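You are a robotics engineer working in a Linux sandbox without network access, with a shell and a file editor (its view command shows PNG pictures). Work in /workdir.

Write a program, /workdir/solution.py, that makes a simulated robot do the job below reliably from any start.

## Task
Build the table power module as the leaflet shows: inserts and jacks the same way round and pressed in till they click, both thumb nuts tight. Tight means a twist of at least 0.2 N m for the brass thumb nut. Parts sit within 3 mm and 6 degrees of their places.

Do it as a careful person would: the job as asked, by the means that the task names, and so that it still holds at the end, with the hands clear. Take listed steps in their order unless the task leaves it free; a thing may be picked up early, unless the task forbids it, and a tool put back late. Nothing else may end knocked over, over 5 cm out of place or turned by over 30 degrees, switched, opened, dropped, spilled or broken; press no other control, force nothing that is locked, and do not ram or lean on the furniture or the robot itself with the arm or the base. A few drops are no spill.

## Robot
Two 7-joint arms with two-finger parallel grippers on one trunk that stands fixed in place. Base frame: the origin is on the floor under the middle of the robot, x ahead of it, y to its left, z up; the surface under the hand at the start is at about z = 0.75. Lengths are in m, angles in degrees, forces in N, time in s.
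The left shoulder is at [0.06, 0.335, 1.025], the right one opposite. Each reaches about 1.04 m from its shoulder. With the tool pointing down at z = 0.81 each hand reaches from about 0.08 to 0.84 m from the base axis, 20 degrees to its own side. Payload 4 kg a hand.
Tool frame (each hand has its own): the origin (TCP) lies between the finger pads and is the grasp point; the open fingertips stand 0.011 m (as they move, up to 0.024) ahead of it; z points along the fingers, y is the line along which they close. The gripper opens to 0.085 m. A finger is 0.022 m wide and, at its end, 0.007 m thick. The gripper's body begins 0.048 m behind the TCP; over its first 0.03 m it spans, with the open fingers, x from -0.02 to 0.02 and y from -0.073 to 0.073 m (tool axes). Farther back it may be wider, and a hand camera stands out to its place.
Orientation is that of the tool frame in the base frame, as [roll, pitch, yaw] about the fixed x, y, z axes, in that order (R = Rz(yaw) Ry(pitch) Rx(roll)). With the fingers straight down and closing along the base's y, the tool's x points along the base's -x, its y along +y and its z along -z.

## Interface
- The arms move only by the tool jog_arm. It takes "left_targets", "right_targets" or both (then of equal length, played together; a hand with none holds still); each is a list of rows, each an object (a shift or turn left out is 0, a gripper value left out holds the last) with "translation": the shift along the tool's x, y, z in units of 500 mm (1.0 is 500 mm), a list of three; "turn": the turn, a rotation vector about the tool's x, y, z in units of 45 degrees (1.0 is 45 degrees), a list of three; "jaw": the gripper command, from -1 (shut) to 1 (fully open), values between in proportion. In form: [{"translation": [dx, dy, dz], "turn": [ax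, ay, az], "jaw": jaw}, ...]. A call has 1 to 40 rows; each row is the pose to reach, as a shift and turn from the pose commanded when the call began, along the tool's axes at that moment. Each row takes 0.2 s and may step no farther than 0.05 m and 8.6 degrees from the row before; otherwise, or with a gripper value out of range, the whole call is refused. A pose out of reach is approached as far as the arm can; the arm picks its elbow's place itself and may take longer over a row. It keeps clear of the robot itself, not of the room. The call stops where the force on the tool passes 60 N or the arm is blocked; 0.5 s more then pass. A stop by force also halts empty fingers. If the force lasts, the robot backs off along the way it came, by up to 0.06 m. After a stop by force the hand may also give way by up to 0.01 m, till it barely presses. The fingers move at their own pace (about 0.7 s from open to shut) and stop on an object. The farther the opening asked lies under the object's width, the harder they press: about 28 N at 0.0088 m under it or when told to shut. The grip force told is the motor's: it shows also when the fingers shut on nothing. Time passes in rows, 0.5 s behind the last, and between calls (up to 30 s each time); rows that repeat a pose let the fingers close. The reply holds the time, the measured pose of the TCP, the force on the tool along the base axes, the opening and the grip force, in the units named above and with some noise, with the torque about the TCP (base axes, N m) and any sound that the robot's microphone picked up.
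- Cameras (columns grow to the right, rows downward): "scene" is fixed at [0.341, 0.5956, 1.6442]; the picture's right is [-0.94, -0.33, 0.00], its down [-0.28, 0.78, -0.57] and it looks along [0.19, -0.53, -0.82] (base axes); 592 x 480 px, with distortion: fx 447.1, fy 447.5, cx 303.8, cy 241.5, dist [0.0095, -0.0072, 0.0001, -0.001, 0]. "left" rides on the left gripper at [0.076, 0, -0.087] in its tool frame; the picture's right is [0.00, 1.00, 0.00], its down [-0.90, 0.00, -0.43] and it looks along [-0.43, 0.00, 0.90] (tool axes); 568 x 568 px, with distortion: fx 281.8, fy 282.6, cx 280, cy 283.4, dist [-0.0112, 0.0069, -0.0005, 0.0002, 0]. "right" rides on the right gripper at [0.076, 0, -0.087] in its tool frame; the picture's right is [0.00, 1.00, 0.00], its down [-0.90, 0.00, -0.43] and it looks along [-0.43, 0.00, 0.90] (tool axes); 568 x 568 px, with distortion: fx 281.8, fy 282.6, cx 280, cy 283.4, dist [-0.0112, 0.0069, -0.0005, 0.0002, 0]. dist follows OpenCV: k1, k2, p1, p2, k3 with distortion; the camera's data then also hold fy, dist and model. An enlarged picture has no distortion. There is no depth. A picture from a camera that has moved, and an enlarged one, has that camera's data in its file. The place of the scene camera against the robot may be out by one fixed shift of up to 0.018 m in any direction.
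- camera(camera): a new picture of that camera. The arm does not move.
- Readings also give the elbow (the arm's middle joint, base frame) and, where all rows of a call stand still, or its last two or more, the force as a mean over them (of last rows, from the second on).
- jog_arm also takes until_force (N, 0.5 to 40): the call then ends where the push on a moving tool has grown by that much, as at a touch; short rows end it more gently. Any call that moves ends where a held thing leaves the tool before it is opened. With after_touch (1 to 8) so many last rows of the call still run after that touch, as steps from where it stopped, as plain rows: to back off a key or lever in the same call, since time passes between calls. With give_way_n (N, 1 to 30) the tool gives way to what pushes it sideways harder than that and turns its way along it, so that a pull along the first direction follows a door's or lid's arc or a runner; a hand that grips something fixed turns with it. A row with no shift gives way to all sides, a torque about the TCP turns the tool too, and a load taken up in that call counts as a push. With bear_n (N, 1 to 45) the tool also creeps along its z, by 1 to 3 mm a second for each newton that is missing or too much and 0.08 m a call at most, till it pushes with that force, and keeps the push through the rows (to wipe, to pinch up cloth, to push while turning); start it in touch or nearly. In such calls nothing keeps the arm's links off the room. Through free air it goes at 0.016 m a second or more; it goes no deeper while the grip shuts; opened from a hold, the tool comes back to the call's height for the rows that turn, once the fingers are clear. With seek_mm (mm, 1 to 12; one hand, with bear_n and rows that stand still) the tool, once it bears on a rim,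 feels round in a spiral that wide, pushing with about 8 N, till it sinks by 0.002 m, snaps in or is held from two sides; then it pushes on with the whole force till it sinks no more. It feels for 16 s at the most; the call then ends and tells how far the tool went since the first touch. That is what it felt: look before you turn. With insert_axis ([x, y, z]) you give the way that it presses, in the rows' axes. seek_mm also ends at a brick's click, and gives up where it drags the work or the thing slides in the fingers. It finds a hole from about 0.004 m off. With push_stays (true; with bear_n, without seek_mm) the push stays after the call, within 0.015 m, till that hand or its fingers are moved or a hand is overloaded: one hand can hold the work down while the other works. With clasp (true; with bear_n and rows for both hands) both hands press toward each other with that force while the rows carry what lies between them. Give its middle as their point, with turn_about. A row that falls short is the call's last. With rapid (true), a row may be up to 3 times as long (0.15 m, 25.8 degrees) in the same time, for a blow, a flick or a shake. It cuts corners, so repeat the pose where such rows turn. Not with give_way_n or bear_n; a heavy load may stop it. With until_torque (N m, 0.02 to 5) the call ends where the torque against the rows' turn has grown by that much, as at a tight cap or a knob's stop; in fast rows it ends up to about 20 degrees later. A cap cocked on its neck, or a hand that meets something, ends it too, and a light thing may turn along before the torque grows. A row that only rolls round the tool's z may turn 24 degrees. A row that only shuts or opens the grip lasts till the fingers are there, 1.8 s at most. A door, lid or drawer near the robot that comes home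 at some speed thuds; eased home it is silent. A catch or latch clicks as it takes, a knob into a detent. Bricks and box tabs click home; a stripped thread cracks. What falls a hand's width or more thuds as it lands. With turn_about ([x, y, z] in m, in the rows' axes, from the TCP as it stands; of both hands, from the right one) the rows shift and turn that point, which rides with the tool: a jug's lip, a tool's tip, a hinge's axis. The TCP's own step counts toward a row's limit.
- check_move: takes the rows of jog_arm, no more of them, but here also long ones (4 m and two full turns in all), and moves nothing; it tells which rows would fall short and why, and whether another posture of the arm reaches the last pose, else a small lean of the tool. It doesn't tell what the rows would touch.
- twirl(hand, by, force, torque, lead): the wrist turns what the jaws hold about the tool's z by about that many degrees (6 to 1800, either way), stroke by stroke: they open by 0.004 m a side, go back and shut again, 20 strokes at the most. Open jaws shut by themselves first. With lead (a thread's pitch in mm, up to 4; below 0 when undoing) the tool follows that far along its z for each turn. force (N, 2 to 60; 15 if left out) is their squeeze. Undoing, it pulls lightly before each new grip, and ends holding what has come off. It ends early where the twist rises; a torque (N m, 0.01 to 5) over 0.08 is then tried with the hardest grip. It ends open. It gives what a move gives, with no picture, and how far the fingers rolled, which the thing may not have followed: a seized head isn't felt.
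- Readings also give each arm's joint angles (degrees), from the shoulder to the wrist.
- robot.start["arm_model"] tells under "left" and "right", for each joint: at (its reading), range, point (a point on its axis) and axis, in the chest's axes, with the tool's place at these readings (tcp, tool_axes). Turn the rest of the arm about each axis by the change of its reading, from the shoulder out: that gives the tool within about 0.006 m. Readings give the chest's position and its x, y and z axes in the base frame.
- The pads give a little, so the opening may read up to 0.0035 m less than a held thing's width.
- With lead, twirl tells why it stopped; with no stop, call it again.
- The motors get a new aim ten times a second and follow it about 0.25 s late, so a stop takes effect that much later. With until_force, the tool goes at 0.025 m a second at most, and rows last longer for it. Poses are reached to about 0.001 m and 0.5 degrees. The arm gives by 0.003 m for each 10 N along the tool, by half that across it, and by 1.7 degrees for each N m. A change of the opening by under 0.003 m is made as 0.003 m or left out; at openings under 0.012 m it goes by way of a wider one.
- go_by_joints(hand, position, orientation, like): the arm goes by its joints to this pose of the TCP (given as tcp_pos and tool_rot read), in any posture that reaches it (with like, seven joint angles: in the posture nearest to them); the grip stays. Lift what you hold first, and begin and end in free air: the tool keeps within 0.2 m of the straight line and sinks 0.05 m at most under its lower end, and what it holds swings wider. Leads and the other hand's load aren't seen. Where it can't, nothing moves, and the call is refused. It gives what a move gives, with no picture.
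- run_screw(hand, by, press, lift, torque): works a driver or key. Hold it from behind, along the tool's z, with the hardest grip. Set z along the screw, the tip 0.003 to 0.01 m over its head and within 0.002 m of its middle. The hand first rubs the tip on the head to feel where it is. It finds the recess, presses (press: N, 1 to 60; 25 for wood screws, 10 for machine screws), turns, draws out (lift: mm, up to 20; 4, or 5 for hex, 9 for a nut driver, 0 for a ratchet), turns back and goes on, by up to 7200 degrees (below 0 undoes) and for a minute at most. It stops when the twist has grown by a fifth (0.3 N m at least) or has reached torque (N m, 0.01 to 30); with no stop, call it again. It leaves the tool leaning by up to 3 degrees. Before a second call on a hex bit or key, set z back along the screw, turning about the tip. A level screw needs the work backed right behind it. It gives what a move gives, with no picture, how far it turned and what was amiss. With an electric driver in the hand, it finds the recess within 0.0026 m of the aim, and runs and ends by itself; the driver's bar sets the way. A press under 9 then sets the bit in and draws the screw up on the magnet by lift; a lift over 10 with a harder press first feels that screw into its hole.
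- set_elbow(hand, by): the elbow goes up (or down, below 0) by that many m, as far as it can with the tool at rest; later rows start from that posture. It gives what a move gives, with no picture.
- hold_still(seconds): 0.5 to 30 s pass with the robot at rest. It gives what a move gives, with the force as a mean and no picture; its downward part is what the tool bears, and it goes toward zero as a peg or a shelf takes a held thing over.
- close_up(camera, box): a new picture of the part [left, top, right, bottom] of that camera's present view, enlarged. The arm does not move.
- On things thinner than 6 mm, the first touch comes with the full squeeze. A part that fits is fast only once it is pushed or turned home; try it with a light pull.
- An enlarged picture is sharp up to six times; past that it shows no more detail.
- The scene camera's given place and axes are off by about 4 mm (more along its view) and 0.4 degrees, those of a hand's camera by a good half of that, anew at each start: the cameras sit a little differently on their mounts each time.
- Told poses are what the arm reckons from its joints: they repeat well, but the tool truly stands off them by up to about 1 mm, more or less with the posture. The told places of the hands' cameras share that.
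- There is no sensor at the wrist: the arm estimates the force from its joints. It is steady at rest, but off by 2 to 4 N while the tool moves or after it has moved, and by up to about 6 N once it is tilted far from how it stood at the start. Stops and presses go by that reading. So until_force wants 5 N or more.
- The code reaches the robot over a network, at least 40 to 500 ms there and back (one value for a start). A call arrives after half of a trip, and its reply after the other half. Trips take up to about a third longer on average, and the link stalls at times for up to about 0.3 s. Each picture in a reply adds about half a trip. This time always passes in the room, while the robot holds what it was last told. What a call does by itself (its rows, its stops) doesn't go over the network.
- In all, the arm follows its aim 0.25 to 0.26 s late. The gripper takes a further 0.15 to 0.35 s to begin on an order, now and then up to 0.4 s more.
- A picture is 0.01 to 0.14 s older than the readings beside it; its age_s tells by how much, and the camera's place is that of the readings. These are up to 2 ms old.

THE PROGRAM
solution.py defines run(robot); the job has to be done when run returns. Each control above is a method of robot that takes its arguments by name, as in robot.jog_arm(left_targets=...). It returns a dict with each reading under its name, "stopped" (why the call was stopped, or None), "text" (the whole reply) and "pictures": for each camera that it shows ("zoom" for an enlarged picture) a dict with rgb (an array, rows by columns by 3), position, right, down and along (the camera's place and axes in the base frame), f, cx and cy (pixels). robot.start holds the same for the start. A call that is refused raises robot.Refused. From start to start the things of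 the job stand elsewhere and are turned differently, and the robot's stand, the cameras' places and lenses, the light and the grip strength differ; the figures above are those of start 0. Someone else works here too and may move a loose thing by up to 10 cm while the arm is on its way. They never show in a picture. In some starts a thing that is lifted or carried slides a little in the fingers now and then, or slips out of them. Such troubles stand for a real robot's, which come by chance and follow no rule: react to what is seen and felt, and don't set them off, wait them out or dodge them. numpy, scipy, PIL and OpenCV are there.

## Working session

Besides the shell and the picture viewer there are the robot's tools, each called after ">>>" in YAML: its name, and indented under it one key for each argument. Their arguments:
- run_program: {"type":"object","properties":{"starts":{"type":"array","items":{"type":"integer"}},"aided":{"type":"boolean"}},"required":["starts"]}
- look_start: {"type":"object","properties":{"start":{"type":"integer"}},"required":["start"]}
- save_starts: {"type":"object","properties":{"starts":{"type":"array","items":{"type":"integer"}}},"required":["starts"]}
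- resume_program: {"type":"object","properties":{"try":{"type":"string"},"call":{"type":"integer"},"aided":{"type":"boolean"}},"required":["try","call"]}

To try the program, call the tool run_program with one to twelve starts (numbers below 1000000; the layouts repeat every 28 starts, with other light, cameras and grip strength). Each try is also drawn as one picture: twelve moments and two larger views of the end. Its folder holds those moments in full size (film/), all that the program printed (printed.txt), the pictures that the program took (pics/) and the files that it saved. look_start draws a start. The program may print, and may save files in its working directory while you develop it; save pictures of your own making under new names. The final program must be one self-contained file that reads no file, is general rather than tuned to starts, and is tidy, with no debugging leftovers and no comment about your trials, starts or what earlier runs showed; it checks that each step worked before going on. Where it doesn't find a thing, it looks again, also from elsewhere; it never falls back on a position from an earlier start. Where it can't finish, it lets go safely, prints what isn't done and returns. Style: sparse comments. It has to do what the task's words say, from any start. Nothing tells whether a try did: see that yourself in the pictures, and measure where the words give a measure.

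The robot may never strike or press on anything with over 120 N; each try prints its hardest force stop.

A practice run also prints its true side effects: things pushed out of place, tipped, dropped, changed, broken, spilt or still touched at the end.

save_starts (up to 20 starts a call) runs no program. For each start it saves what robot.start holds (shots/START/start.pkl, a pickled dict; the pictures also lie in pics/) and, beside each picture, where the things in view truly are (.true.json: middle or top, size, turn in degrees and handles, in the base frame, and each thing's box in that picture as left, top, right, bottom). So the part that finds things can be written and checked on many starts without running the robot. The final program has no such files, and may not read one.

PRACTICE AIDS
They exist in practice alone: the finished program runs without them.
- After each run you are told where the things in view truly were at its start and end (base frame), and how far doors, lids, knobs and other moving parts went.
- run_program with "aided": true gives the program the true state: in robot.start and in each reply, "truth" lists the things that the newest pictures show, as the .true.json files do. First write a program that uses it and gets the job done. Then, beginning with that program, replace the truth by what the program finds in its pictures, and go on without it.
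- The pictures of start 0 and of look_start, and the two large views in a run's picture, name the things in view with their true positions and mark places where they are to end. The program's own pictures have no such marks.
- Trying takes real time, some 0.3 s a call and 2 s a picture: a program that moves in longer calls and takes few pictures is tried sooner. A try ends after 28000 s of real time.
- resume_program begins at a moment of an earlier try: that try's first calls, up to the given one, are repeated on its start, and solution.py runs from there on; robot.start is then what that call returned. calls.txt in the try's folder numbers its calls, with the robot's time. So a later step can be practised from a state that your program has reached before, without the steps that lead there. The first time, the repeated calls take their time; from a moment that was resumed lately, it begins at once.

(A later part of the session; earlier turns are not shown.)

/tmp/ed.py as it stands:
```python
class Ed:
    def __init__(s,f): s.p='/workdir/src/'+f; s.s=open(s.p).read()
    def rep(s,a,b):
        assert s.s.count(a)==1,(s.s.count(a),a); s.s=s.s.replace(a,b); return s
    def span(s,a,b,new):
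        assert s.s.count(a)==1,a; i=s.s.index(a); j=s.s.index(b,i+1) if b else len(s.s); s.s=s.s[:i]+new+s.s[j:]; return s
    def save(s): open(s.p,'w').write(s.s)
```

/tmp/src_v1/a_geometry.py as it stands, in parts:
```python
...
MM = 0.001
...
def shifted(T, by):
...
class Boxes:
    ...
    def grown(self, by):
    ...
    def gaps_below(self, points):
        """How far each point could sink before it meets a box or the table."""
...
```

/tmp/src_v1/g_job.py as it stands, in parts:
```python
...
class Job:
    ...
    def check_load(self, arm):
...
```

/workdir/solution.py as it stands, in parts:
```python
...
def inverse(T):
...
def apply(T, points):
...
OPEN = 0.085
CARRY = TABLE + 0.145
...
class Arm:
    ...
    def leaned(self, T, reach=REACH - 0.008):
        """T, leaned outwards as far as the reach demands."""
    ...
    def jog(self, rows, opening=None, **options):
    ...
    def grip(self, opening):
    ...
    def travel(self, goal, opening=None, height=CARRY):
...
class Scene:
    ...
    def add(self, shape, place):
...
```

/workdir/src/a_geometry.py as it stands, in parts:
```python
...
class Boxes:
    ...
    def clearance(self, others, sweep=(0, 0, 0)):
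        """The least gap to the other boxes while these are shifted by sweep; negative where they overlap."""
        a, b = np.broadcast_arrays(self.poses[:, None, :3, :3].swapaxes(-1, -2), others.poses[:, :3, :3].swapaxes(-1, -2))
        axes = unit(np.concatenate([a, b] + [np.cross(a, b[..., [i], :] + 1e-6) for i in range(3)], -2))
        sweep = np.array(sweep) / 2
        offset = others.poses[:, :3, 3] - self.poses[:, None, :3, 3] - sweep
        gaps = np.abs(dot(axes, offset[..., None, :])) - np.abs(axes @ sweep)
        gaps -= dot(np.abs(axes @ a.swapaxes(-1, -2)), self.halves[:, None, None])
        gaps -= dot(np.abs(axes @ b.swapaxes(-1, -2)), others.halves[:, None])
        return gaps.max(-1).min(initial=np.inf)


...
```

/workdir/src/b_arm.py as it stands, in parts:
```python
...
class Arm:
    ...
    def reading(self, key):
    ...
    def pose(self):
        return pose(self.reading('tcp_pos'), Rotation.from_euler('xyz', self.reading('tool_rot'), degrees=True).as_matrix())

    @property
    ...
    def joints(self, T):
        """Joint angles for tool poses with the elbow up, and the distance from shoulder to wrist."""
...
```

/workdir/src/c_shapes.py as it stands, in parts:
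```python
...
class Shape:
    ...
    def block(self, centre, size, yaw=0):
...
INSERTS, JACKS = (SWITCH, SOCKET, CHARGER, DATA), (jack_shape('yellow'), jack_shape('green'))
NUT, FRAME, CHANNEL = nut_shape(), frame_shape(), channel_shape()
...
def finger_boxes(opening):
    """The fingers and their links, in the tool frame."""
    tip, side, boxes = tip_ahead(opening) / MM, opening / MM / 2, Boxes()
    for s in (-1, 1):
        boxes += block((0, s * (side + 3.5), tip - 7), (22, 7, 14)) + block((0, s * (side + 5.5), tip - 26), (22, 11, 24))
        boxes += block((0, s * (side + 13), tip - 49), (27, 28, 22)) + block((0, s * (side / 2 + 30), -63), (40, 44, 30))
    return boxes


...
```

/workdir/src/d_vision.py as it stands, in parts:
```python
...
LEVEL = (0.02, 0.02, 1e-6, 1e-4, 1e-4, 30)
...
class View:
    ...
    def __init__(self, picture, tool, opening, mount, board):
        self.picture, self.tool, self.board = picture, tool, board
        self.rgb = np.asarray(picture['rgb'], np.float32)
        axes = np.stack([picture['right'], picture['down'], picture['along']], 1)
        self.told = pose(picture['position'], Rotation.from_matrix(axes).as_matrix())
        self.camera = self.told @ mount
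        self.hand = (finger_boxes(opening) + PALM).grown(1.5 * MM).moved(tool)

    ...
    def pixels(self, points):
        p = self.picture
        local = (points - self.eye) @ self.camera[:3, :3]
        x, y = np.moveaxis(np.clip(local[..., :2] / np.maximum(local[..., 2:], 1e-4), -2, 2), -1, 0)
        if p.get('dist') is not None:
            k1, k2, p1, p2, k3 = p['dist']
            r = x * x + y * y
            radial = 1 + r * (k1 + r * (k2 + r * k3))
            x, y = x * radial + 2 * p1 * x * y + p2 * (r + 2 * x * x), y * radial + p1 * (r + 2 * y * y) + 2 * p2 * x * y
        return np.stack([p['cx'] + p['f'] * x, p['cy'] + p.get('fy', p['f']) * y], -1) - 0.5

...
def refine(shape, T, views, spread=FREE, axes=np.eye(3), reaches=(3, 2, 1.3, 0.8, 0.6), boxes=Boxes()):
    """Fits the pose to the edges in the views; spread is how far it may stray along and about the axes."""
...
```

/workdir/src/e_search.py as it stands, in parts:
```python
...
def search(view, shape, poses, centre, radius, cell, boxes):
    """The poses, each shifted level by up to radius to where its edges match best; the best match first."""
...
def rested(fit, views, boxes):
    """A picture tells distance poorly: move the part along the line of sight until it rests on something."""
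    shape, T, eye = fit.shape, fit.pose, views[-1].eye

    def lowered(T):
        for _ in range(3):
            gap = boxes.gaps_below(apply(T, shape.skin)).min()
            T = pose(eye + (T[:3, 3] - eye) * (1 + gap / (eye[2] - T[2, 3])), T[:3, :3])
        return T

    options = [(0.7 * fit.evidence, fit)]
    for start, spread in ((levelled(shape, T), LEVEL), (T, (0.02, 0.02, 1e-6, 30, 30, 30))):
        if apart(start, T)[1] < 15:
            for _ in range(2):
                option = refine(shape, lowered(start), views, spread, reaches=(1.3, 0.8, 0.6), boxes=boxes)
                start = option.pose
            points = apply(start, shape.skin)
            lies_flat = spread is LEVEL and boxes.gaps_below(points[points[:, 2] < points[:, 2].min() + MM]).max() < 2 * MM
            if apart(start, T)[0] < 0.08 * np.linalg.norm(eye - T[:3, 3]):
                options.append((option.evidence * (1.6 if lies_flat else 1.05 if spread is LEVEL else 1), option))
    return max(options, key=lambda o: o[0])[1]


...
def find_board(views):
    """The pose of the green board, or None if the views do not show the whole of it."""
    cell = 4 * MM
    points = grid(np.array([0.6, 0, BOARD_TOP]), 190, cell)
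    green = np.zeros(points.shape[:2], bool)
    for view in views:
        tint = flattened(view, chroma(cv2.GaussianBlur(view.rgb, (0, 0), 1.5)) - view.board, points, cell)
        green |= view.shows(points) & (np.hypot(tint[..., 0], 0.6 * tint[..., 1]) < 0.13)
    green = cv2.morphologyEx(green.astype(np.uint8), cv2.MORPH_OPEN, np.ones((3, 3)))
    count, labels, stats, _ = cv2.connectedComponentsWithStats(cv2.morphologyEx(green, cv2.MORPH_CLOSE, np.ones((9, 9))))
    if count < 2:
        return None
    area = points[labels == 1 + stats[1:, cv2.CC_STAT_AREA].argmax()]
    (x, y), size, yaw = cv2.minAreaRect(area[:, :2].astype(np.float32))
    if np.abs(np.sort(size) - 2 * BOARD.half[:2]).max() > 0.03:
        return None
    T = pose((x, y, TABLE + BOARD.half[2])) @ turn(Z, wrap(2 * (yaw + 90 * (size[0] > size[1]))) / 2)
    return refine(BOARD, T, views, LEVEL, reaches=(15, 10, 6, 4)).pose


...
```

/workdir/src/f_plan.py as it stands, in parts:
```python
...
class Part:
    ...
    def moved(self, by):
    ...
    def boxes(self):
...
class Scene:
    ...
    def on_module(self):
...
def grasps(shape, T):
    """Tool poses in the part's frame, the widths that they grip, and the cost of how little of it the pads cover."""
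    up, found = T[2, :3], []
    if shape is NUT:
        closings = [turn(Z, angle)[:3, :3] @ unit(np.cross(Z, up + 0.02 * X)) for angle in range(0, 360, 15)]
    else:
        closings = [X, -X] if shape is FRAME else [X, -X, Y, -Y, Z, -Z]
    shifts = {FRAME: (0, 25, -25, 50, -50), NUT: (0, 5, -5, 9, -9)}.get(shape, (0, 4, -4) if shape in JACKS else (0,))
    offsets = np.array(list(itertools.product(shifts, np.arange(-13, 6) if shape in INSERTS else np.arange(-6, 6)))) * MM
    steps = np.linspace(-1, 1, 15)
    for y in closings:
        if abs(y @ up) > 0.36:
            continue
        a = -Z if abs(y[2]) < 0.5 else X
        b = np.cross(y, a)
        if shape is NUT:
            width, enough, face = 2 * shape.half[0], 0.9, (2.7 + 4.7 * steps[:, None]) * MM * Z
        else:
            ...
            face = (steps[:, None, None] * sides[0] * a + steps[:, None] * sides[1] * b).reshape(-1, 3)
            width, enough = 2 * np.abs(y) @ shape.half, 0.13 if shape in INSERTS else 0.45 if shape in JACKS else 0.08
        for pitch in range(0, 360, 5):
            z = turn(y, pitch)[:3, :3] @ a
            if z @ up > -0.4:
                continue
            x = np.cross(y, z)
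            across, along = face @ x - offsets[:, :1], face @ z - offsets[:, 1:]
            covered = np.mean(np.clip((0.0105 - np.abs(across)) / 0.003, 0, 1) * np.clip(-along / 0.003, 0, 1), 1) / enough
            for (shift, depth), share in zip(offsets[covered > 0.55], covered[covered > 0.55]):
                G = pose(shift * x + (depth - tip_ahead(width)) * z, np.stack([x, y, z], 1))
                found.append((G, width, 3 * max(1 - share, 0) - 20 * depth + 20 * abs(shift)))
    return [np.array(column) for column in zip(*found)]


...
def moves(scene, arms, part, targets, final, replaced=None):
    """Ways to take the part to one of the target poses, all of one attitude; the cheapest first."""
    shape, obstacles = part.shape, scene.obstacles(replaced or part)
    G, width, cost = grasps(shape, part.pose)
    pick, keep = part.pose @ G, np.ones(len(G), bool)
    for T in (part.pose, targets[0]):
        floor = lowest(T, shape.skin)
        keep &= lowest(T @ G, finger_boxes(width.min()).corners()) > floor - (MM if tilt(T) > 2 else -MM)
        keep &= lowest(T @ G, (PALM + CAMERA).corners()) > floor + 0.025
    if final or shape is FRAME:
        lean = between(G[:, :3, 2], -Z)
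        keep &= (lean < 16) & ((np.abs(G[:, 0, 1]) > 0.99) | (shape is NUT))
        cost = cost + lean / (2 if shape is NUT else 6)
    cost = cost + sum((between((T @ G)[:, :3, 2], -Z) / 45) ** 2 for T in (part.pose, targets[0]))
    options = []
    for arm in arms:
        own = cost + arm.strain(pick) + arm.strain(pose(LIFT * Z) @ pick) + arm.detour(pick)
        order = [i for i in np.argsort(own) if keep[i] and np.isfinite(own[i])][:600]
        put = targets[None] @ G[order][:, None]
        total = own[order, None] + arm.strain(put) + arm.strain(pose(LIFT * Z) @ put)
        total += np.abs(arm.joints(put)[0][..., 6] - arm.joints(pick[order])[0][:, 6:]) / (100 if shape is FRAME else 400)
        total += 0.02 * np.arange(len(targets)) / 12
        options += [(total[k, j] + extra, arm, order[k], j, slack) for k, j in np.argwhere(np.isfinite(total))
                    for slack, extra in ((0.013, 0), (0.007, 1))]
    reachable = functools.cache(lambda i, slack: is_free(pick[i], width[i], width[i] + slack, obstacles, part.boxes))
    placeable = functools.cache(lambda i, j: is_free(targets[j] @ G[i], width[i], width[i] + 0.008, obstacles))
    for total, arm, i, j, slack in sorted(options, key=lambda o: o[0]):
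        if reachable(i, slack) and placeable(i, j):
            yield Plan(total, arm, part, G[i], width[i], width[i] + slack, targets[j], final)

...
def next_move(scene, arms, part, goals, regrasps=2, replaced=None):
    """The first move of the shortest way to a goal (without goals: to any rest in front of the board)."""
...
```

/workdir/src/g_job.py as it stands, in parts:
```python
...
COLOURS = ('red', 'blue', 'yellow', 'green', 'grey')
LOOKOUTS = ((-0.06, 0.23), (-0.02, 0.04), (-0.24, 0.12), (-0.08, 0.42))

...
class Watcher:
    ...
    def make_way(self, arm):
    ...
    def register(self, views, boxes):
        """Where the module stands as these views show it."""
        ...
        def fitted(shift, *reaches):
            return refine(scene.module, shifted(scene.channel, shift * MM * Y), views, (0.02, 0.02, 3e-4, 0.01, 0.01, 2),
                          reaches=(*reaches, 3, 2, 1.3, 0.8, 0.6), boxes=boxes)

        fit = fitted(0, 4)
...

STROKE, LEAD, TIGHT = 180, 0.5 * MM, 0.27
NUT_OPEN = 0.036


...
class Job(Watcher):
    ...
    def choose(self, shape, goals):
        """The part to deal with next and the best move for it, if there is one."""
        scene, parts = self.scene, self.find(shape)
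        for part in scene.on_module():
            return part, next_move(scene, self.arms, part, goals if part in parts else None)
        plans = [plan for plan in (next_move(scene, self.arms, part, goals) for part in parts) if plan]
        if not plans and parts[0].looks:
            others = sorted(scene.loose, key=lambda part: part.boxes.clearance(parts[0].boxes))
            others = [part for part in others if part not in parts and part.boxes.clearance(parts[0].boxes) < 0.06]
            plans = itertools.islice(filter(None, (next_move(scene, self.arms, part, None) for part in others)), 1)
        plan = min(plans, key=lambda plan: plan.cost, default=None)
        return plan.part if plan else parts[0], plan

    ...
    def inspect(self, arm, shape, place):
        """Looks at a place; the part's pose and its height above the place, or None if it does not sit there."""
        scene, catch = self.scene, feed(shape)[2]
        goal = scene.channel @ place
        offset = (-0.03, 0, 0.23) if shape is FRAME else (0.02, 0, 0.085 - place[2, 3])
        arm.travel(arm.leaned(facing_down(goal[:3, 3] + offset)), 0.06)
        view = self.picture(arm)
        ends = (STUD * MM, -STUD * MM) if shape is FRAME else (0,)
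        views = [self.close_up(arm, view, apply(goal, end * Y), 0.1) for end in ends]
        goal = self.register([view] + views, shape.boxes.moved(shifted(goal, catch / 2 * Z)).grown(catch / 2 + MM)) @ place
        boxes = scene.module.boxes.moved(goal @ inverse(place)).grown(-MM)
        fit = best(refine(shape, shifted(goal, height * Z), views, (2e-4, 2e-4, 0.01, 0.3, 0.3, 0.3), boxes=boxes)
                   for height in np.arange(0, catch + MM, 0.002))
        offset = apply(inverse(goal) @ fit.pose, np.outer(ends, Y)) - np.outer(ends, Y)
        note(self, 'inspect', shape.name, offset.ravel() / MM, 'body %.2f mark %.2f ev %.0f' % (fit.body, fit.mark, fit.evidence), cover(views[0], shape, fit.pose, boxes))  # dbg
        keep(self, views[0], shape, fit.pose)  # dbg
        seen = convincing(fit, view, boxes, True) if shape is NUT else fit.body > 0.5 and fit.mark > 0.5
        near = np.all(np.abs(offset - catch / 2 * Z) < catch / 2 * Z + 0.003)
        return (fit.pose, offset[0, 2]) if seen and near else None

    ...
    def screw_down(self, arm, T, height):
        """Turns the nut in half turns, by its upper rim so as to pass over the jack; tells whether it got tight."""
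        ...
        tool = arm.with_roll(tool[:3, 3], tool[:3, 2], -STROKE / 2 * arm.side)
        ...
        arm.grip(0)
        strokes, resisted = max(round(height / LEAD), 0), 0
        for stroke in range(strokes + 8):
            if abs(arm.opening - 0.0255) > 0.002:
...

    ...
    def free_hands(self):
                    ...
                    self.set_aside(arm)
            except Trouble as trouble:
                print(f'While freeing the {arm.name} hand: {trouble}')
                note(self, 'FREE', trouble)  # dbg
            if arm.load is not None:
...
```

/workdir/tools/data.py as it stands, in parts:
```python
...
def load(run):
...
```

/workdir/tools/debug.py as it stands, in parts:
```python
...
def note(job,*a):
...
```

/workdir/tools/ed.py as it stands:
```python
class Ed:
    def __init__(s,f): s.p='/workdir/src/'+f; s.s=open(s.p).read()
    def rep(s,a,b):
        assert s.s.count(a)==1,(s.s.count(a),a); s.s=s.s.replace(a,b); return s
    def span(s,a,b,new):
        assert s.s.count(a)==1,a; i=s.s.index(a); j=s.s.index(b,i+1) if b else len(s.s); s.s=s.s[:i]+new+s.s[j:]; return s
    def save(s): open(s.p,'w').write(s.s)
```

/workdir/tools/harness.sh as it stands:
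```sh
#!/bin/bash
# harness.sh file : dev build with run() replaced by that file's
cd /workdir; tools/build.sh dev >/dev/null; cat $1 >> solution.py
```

```bash
cd /workdir && cp -r src src_024 && grep -n "\.tool\b" tools/*.py | head -5; python3 - <<'E'
exec(open('/workdir/tools/ed.py').read())
Ed('a_geometry.py').rep("""        a, b = np.broadcast_arrays(self.poses[:, None, :3, :3].swapaxes(-1, -2), others.poses[:, :3, :3].swapaxes(-1, -2))
""","""        a, b = (T[..., :3, :3].swapaxes(-1, -2) for T in np.broadcast_arrays(self.poses[:, None], others.poses))
""").save()
Ed('b_arm.py').rep("""        return pose(self.reading('tcp_pos'), Rotation.from_euler('xyz', self.reading('tool_rot'), degrees=True).as_matrix())
""","""        axes = Rotation.from_euler('xyz', self.reading('tool_rot'), degrees=True).as_matrix()
        return pose(self.reading('tcp_pos'), axes)
""").save()
Ed('c_shapes.py').span("    for s in (-1, 1):\n        boxes += block((0, s * (side + 3.5)","    return boxes\n",
"""    for y, z, size in ((side + 3.5, tip - 7, (22, 7, 14)), (side + 5.5, tip - 26, (22, 11, 24)),
                       (side + 13, tip - 49, (27, 28, 22)), (side / 2 + 30, -63, (40, 44, 30))):
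        boxes += block((0, y, z), size) + block((0, -y, z), size)
""").save()
Ed('d_vision.py').rep("""            x, y = x * radial + 2 * p1 * x * y + p2 * (r + 2 * x * x), y * radial + p1 * (r + 2 * y * y) + 2 * p2 * x * y
""","""            x, y = (x * radial + 2 * p1 * x * y + p2 * (r + 2 * x * x),
                    y * radial + 2 * p2 * x * y + p1 * (r + 2 * y * y))
""").rep("self.picture, self.tool, self.board = picture, tool, board","self.picture, self.board = picture, board").save()
Ed('e_search.py').rep("""            lies_flat = spread is LEVEL and boxes.gaps_below(points[points[:, 2] < points[:, 2].min() + MM]).max() < 2 * MM
""","""            underside = points[points[:, 2] < points[:, 2].min() + MM]
            lies_flat = spread is LEVEL and boxes.gaps_below(underside).max() < 2 * MM
""").rep("""    count, labels, stats, _ = cv2.connectedComponentsWithStats(cv2.morphologyEx(green, cv2.MORPH_CLOSE, np.ones((9, 9))))
""","""    green = cv2.morphologyEx(green, cv2.MORPH_CLOSE, np.ones((9, 9)))
    count, labels, stats, _ = cv2.connectedComponentsWithStats(green)
""").save()
Ed('f_plan.py').rep("""    offsets = np.array(list(itertools.product(shifts, np.arange(-13, 6) if shape in INSERTS else np.arange(-6, 6)))) * MM
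""","""    offsets = np.array(list(itertools.product(shifts, range(-13 if shape in INSERTS else -6, 6)))) * MM
""").rep("""            covered = np.mean(np.clip((0.0105 - np.abs(across)) / 0.003, 0, 1) * np.clip(-along / 0.003, 0, 1), 1) / enough
""","""            under_pad = np.clip((0.0105 - np.abs(across)) / 0.003, 0, 1) * np.clip(-along / 0.003, 0, 1)
            covered = under_pad.mean(1) / enough
""").rep("""        total += np.abs(arm.joints(put)[0][..., 6] - arm.joints(pick[order])[0][:, 6:]) / (100 if shape is FRAME else 400)
""","""        roll = np.abs(arm.joints(put)[0][..., 6] - arm.joints(pick[order])[0][:, 6:])
        total += roll / (100 if shape is FRAME else 400)
""").save()
Ed('g_job.py').rep("""            return refine(scene.module, shifted(scene.channel, shift * MM * Y), views, (0.02, 0.02, 3e-4, 0.01, 0.01, 2),
                          reaches=(*reaches, 3, 2, 1.3, 0.8, 0.6), boxes=boxes)
""","""            return refine(scene.module, shifted(scene.channel, shift * MM * Y), views, MODULE_PLAY,
                          reaches=(*reaches, 3, 2, 1.3, 0.8, 0.6), boxes=boxes)
""").rep("""LOOKOUTS = (""","""MODULE_PLAY = (0.02, 0.02, 3e-4, 0.01, 0.01, 2)
LOOKOUTS = (""").rep("""        goal = self.register([view] + views, shape.boxes.moved(shifted(goal, catch / 2 * Z)).grown(catch / 2 + MM)) @ place
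""","""        room = shape.boxes.moved(shifted(goal, catch / 2 * Z)).grown(catch / 2 + MM)
        goal = self.register([view] + views, room) @ place
""").rep("""        for part in scene.on_module():
            return part, next_move(scene, self.arms, part, goals if part in parts else None)
""","""        stray = next(iter(scene.on_module()), None)
        if stray:
            return stray, next_move(scene, self.arms, stray, goals if stray in parts else None)
""").rep("""        strokes, resisted = max(round(height / LEAD), 0), 0
""","""        strokes, resisted = int(np.clip(np.ceil(height / LEAD) + 2, 0, FREE_STROKES)), 0
""").rep("""STROKE, LEAD, TIGHT = 180, 0.5 * MM, 0.27
NUT_OPEN = 0.036
""","""STROKE, LEAD, FREE_STROKES = 180, 0.5 * MM, 12
TIGHT, NUT_OPEN = 0.27, 0.036
""").save()
E
tools/build.sh final; awk 'length>120' solution.py; grep -n "View(" tools/*.py | head; grep -n "\.tool\b" tools/debug.py src/*.py
```

```text
tools/debug.py:19:    _KEEP.append(dict(call=_N[0],n=_N[1],shape=shape.name,built=len(job.scene.built),T=T,camera=view.camera,tool=view.tool,board=view.board,channel=job.scene.channel,hand=(view.hand.poses,view.hand.halves),pic={k:v for k,v in view.picture.items() if k!='rgb'}))
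1787 solution.py
tools/dev.py:10:    return View(pic(l),l['tool'],l['opening'],mount,_bc[key])
tools/dev.py:33:    v=View(dict(k['pic'],rgb=cv2.imread(k['file'])[:,:,::-1].copy()),k['tool'],0.05,np.eye(4),k['board']); v.camera=k['camera']; v.hand=Boxes(*k['hand']); return v
tools/debug.py:19:    _KEEP.append(dict(call=_N[0],n=_N[1],shape=shape.name,built=len(job.scene.built),T=T,camera=view.camera,tool=view.tool,board=view.board,channel=job.scene.channel,hand=(view.hand.poses,view.hand.halves),pic={k:v for k,v in view.picture.items() if k!='rgb'}))
```

```bash
cd /workdir && cat tools/debug.py tools/dev.py; ls *.py exp* 2>/dev/null; ls runs | tail -30 | tr '\n' ' '
```

```text
import pickle as _pk, time as _tm
_LOG=open('log.txt','w'); _ALL=open('all.txt','w'); _KEEP=[]; _N=[0,0]
np.set_printoptions(suppress=True,precision=2,linewidth=250)
def note(job,*a):
    print('%4.0f #%d'%(job.state['clock'],_N[0]),*[round(float(x),4) if isinstance(x,(float,np.floating)) else x for x in a],file=_LOG,flush=True)
def trace(job,control,arguments,reply):
    _N[0]+=1
    if control in('camera','close_up'): _N[1]+=1
    std=('stops so','clock','left_','right_','chest','left joints','right joints')
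    ex=[l[:140] for l in reply['text'].split('\n') if not l.startswith(std)] if control not in('camera','close_up') else [l for l in reply['text'].split('\n') if 'heard' in l]
    if control not in('camera','close_up'):
        for a in ('left','right'):
            if a+'_targets' in arguments or arguments.get('hand')==a:
                print(_N[0],'%.1f'%reply['clock'],a[0],len(arguments.get(a+'_targets',[])),{k:v for k,v in arguments.items() if k in('bear_n','until_force','seek_mm')} or '',np.array(reply[a+'_tcp_pos'])*1000,np.array(reply[a+'_tool_rot']),'F',np.array(reply[a+'_ft_force']),'T',np.array(reply[a+'_torque']),reply[a+'_grip_width'],file=_ALL,flush=True)
    if ex: note(job,'   >',control,ex)
def keep(job,view,shape,T):
    _KEEP.append(dict(call=_N[0],n=_N[1],shape=shape.name,built=len(job.scene.built),T=T,camera=view.camera,tool=view.tool,board=view.board,channel=job.scene.channel,hand=(view.hand.poses,view.hand.halves),pic={k:v for k,v in view.picture.items() if k!='rgb'}))
    _pk.dump(_KEEP,open('keep.pkl','wb'))
def finish(job):
    note(job,'END cpu %.0f'%_tm.process_time())
import sys,os,time; sys.path.insert(0,'/workdir/tools')
from data import *
for f in sorted(glob.glob('/workdir/src/[a-g]_*.py')): exec(compile(open(f).read(),f,'exec'))
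np.set_printoptions(suppress=True,precision=2,linewidth=200)
KIND={'face frame':FRAME,'switch insert':SWITCH,'socket insert':SOCKET,'charger insert':CHARGER,'data insert':DATA,'yellow data jack':JACKS[0],'green data jack':JACKS[1],'brass thumb nut':NUT,'power module channel':CHANNEL,'green work board':BOARD}
_bc={}
def mkview(l,mount=np.eye(4)):
    key=(os.path.dirname(l['file']),l['arm'])
    if key not in _bc: _bc[key]=board_chroma(cv2.imread(sorted(glob.glob(key[0]+'/0*_'+l['arm']+'.png'))[1])[:,:,::-1].astype('f4'))
    return View(pic(l),l['tool'],l['opening'],mount,_bc[key])
def draw(view,shape,T,im=None,boxes=Boxes(),gam=0.7):
    if im is None: im=np.ascontiguousarray((255*(view.rgb/255)**gam).astype('u1'))
    p,a,s,g,w=shape.edges(T,view.eye); ok=view.shows(p,boxes)
    for q,gg in zip(view.pixels(p[ok]),g[ok]): cv2.circle(im,(int(round(q[0]*16)),int(round(q[1]*16))),16,(255,0,255) if gg==0 else (0,255,255),-1,cv2.LINE_AA,4)
    return im
def label(im,s,y=20): cv2.putText(im,s,(4,y),0,0.75,(255,255,0),2); return im
def truepose(t):
    k=KIND[t['name']]; c=np.array(t['centre'])
    if k is CHANNEL: return pose([c[0],c[1]-0.009,0.796])
    T=pose(c)@turn(Z,t['yaw'])
    if k in JACKS: T=T@turn(Y,-90)
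    return T@turn(Z,90)
def runfolder(r): return sorted(glob.glob(f'/workdir/runs/{r}*'))[-1] if not os.path.isdir(r) else r
def kept(r):
    r=runfolder(r); K=pickle.load(open(r+'/keep.pkl','rb'))
    files=sorted((f for f in glob.glob(f'{r}/pics/*.png') if not os.path.basename(f).startswith('000_') and 'scene' not in f),key=lambda f:int(os.path.basename(f).split('_')[0]))
    js={f:json.load(open(f[:-3]+'json')) for f in files}
    for k in K:
        m=[f for f in files if np.allclose(js[f]['position'],k['pic']['position'],atol=2e-4) and abs(js[f]['cx']-k['pic']['cx'])<0.6 and abs(js[f]['cy']-k['pic']['cy'])<0.6 and abs(js[f]['f']-k['pic']['f'])<0.6 and np.allclose(js[f]['along'],k['pic']['along'],atol=2e-4)]
        k['file']=m[0] if m else None
    return K
def kview(k):
    v=View(dict(k['pic'],rgb=cv2.imread(k['file'])[:,:,::-1].copy()),k['tool'],0.05,np.eye(4),k['board']); v.camera=k['camera']; v.hand=Boxes(*k['hand']); return v
import json
BYNAME={s.name:s for s in (*INSERTS,*JACKS,NUT,FRAME,CHANNEL)}
def kscene(k):
    sc=Scene(k['channel'])
    for s,p in STEPS[:k['built']]: sc.add(s,p)
    return sc
def kdraw(k):
    v=kview(k); s=kscene(k).module if k['shape']=='channel' else BYNAME[k['shape']]
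    return label(draw(v,s,k['T']),'#%d %s'%(k['call'],k['shape']))
solution.py
017_start234 017_start235 018_start234 019_start234 020_start234 021_start232 021_start236 021_start237 021_start238 021_start239 021_start240 021_start241 021_start242 022_start242 022_start243 022_start244 022_start245 022_start246 022_start247 022_start248 022_start249 023_start244 024_start250 024_start251 024_start252 024_start253 024_start254 024_start255 024_start256 024_start257 
```

```bash
cd /workdir && python3 - <<'E'
exec(open('/workdir/tools/ed.py').read())
Ed('d_vision.py').rep("""        self.picture, self.board = picture, board
""","""        self.picture, self.board = picture, board
        self.tool = tool  # dbg
""").save()
Ed('f_plan.py').rep("""    return [np.array(column) for column in zip(*found)]
""","""    return [np.array(column) for column in zip(*found)] or [np.empty(0)] * 3
""").rep("""    G, width, cost = grasps(shape, part.pose)
""","""    G, width, cost = grasps(shape, part.pose)
    if not len(G):
        return
""").save()
E
python3 - <<'E'
import glob,re,numpy as np
for r in sorted(glob.glob('/workdir/runs/01[4-7]*')+glob.glob('/workdir/runs/02[124]*')):
    try: L=open(r+'/log.txt').read().splitlines(); A={int(l.split()[0]):l for l in open(r+'/all.txt')}
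    except Exception as e: continue
    def pos(n):
        return np.array([float(x) for x in re.search(r'\[([^\]]*)\]',A[n]).group(1).split()])
    g=None;name=''
    for l in L:
        m=re.match(r'\s*(\d+) #(\d+) (.*)',l)
        if not m: continue
        t,n,s=int(m[1]),int(m[2]),m[3]
        if s.startswith('plan'): name=' '.join(s.split()[1:3])
        if s.startswith('grip'): g=(t,n)
        if 'held thing left' in s and g and n in A and g[1] in A:
            d=pos(n)-pos(g[1])
            if d[2]>12 and n-g[1]<3: print(r[-8:],name,'dt',t-g[0],'calls',n-g[1],'moved',d.round(),'at',pos(n).round(), 'thud' in s)
E
```

```text
start237 charger insert dt 0 calls 1 moved [  8. -68.  86.] at [570. 196. 894.] True
start237 charger insert dt 3 calls 1 moved [  8. -68.  86.] at [570. 196. 894.] False
start240 switch insert dt 0 calls 1 moved [38. 28. 94.] at [470.  30. 895.] False
start240 switch insert dt 2 calls 1 moved [38. 28. 94.] at [470.  30. 895.] False
start240 green jack dt 0 calls 1 moved [-47. 136. 114.] at [ 551. -237.  894.] True
start240 green jack dt 3 calls 1 moved [-47. 136. 114.] at [ 551. -237.  894.] False
start242 thumb nut dt 0 calls 1 moved [-140. -214.  114.] at [586. 253. 894.] True
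start242 thumb nut dt 4 calls 1 moved [-140. -214.  114.] at [586. 253. 894.] False
start243 switch insert dt 0 calls 1 moved [-8. 69. 85.] at [ 641. -170.  895.] False
start243 switch insert dt 1 calls 1 moved [-8. 69. 85.] at [ 641. -170.  895.] False
start243 thumb nut dt 0 calls 1 moved [-49. 210. 110.] at [662. -93. 894.] True
start243 thumb nut dt 3 calls 1 moved [-49. 210. 110.] at [662. -93. 894.] False
start244 face frame dt 0 calls 1 moved [ 62. -61. 116.] at [547. 158. 895.] False
start244 face frame dt 2 calls 1 moved [ 62. -61. 116.] at [547. 158. 895.] False
start244 face frame dt 0 calls 1 moved [ 11. -10. 109.] at [480. 207. 888.] False
start244 face frame dt 2 calls 1 moved [ 11. -10. 109.] at [480. 207. 888.] False
start246 socket insert dt 0 calls 1 moved [36. -9. 97.] at [368. -10. 896.] False
start246 socket insert dt 2 calls 1 moved [36. -9. 97.] at [368. -10. 896.] False
start249 socket insert dt 0 calls 1 moved [-82.  33. 104.] at [727.  36. 896.] True
start249 socket insert dt 2 calls 1 moved [-82.  33. 104.] at [727.  36. 896.] False
start250 socket insert dt 0 calls 1 moved [ 39. -12.  96.] at [522. -11. 896.] False
start250 socket insert dt 2 calls 1 moved [ 39. -12.  96.] at [522. -11. 896.] False
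start250 charger insert dt 0 calls 1 moved [-105. -247.  100.] at [523.  98. 894.] True
start250 charger insert dt 2 calls 1 moved [-105. -247.  100.] at [523.  98. 894.] False
start254 charger insert dt 0 calls 1 moved [-22. -87.  86.] at [688. 366. 894.] False
start254 charger insert dt 2 calls 1 moved [-22. -87.  86.] at [688. 366. 894.] False
start254 data insert dt 0 calls 1 moved [-2. 27. 86.] at [ 621. -240.  895.] False
start254 data insert dt 2 calls 1 moved [-2. 27. 86.] at [ 621. -240.  895.] False
start256 thumb nut dt 0 calls 1 moved [-82. 162. 112.] at [ 611. -218.  896.] False
start256 thumb nut dt 2 calls 1 moved [-82. 162. 112.] at [ 611. -218.  896.] False
```

```bash
cd /workdir && python3 - <<'E'
exec(open('/workdir/tools/ed.py').read())
Ed('g_job.py').rep("""            except Trouble as trouble:
                print(f'Trying again: {trouble}')
""","""            except (Trouble, ValueError) as trouble:
                print(f'Trying again: {trouble}')
                note(self, 'EXC', __import__('traceback').format_exc()) if not isinstance(trouble, Trouble) else 0  # dbg
""").rep("""        except Trouble as trouble:
            print(f'Stopped: {trouble}')
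""","""        except Exception as trouble:
            print(f'Stopped: {trouble}')
            print(__import__('traceback').format_exc()) if not isinstance(trouble, Trouble) else 0  # dbg
""").save()
E
cat > tools/h_drop.py <<'E'

_aim=Job.aim; _dropped=set(); _rng=[None]
def _aim2(self,arm,place):
    if _rng[0] is None: _rng[0]=np.random.default_rng(int(abs(self.robot.start['pictures']['scene']['f'])*1000)%100000)
    k=len(self.scene.built)
    if k not in _dropped:
        _dropped.add(k)
        if _rng[0].random()<0.45:
            tool=self.scene.channel@place@inverse(arm.load.pose)
            off=np.array([_rng[0].uniform(-0.045,0.045),_rng[0].uniform(-0.07,0.07)*(arm.load.shape is not FRAME),0])
            here=arm.pose; goal=shifted(tool,off)
            share=_rng[0].uniform(0.75,1)
            route=arm.route(arm.leaned(shifted(goal,max(CARRY-goal[2,3],0.06)*Z)))
            self.make_way(arm)
            mid=route[int(share*(len(route)-1))]
            arm.travel(arm.leaned(pose(route[-1][:3,3],mid[:3,:3])))
            note(self,'FORCED DROP',arm.load.shape.name,apply(inverse(self.scene.channel),(arm.pose@arm.load.pose)[:3,3])/MM)
            arm.grip(min(arm.opening+0.012,OPEN)); arm.jog([{}]*3); arm.grip(0); arm.check_load()
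    return _aim(self,arm,place)
Job.aim=_aim2
E
tools/harness.sh tools/h_drop.py; python3 -m py_compile solution.py
```

```text
(no output)
```

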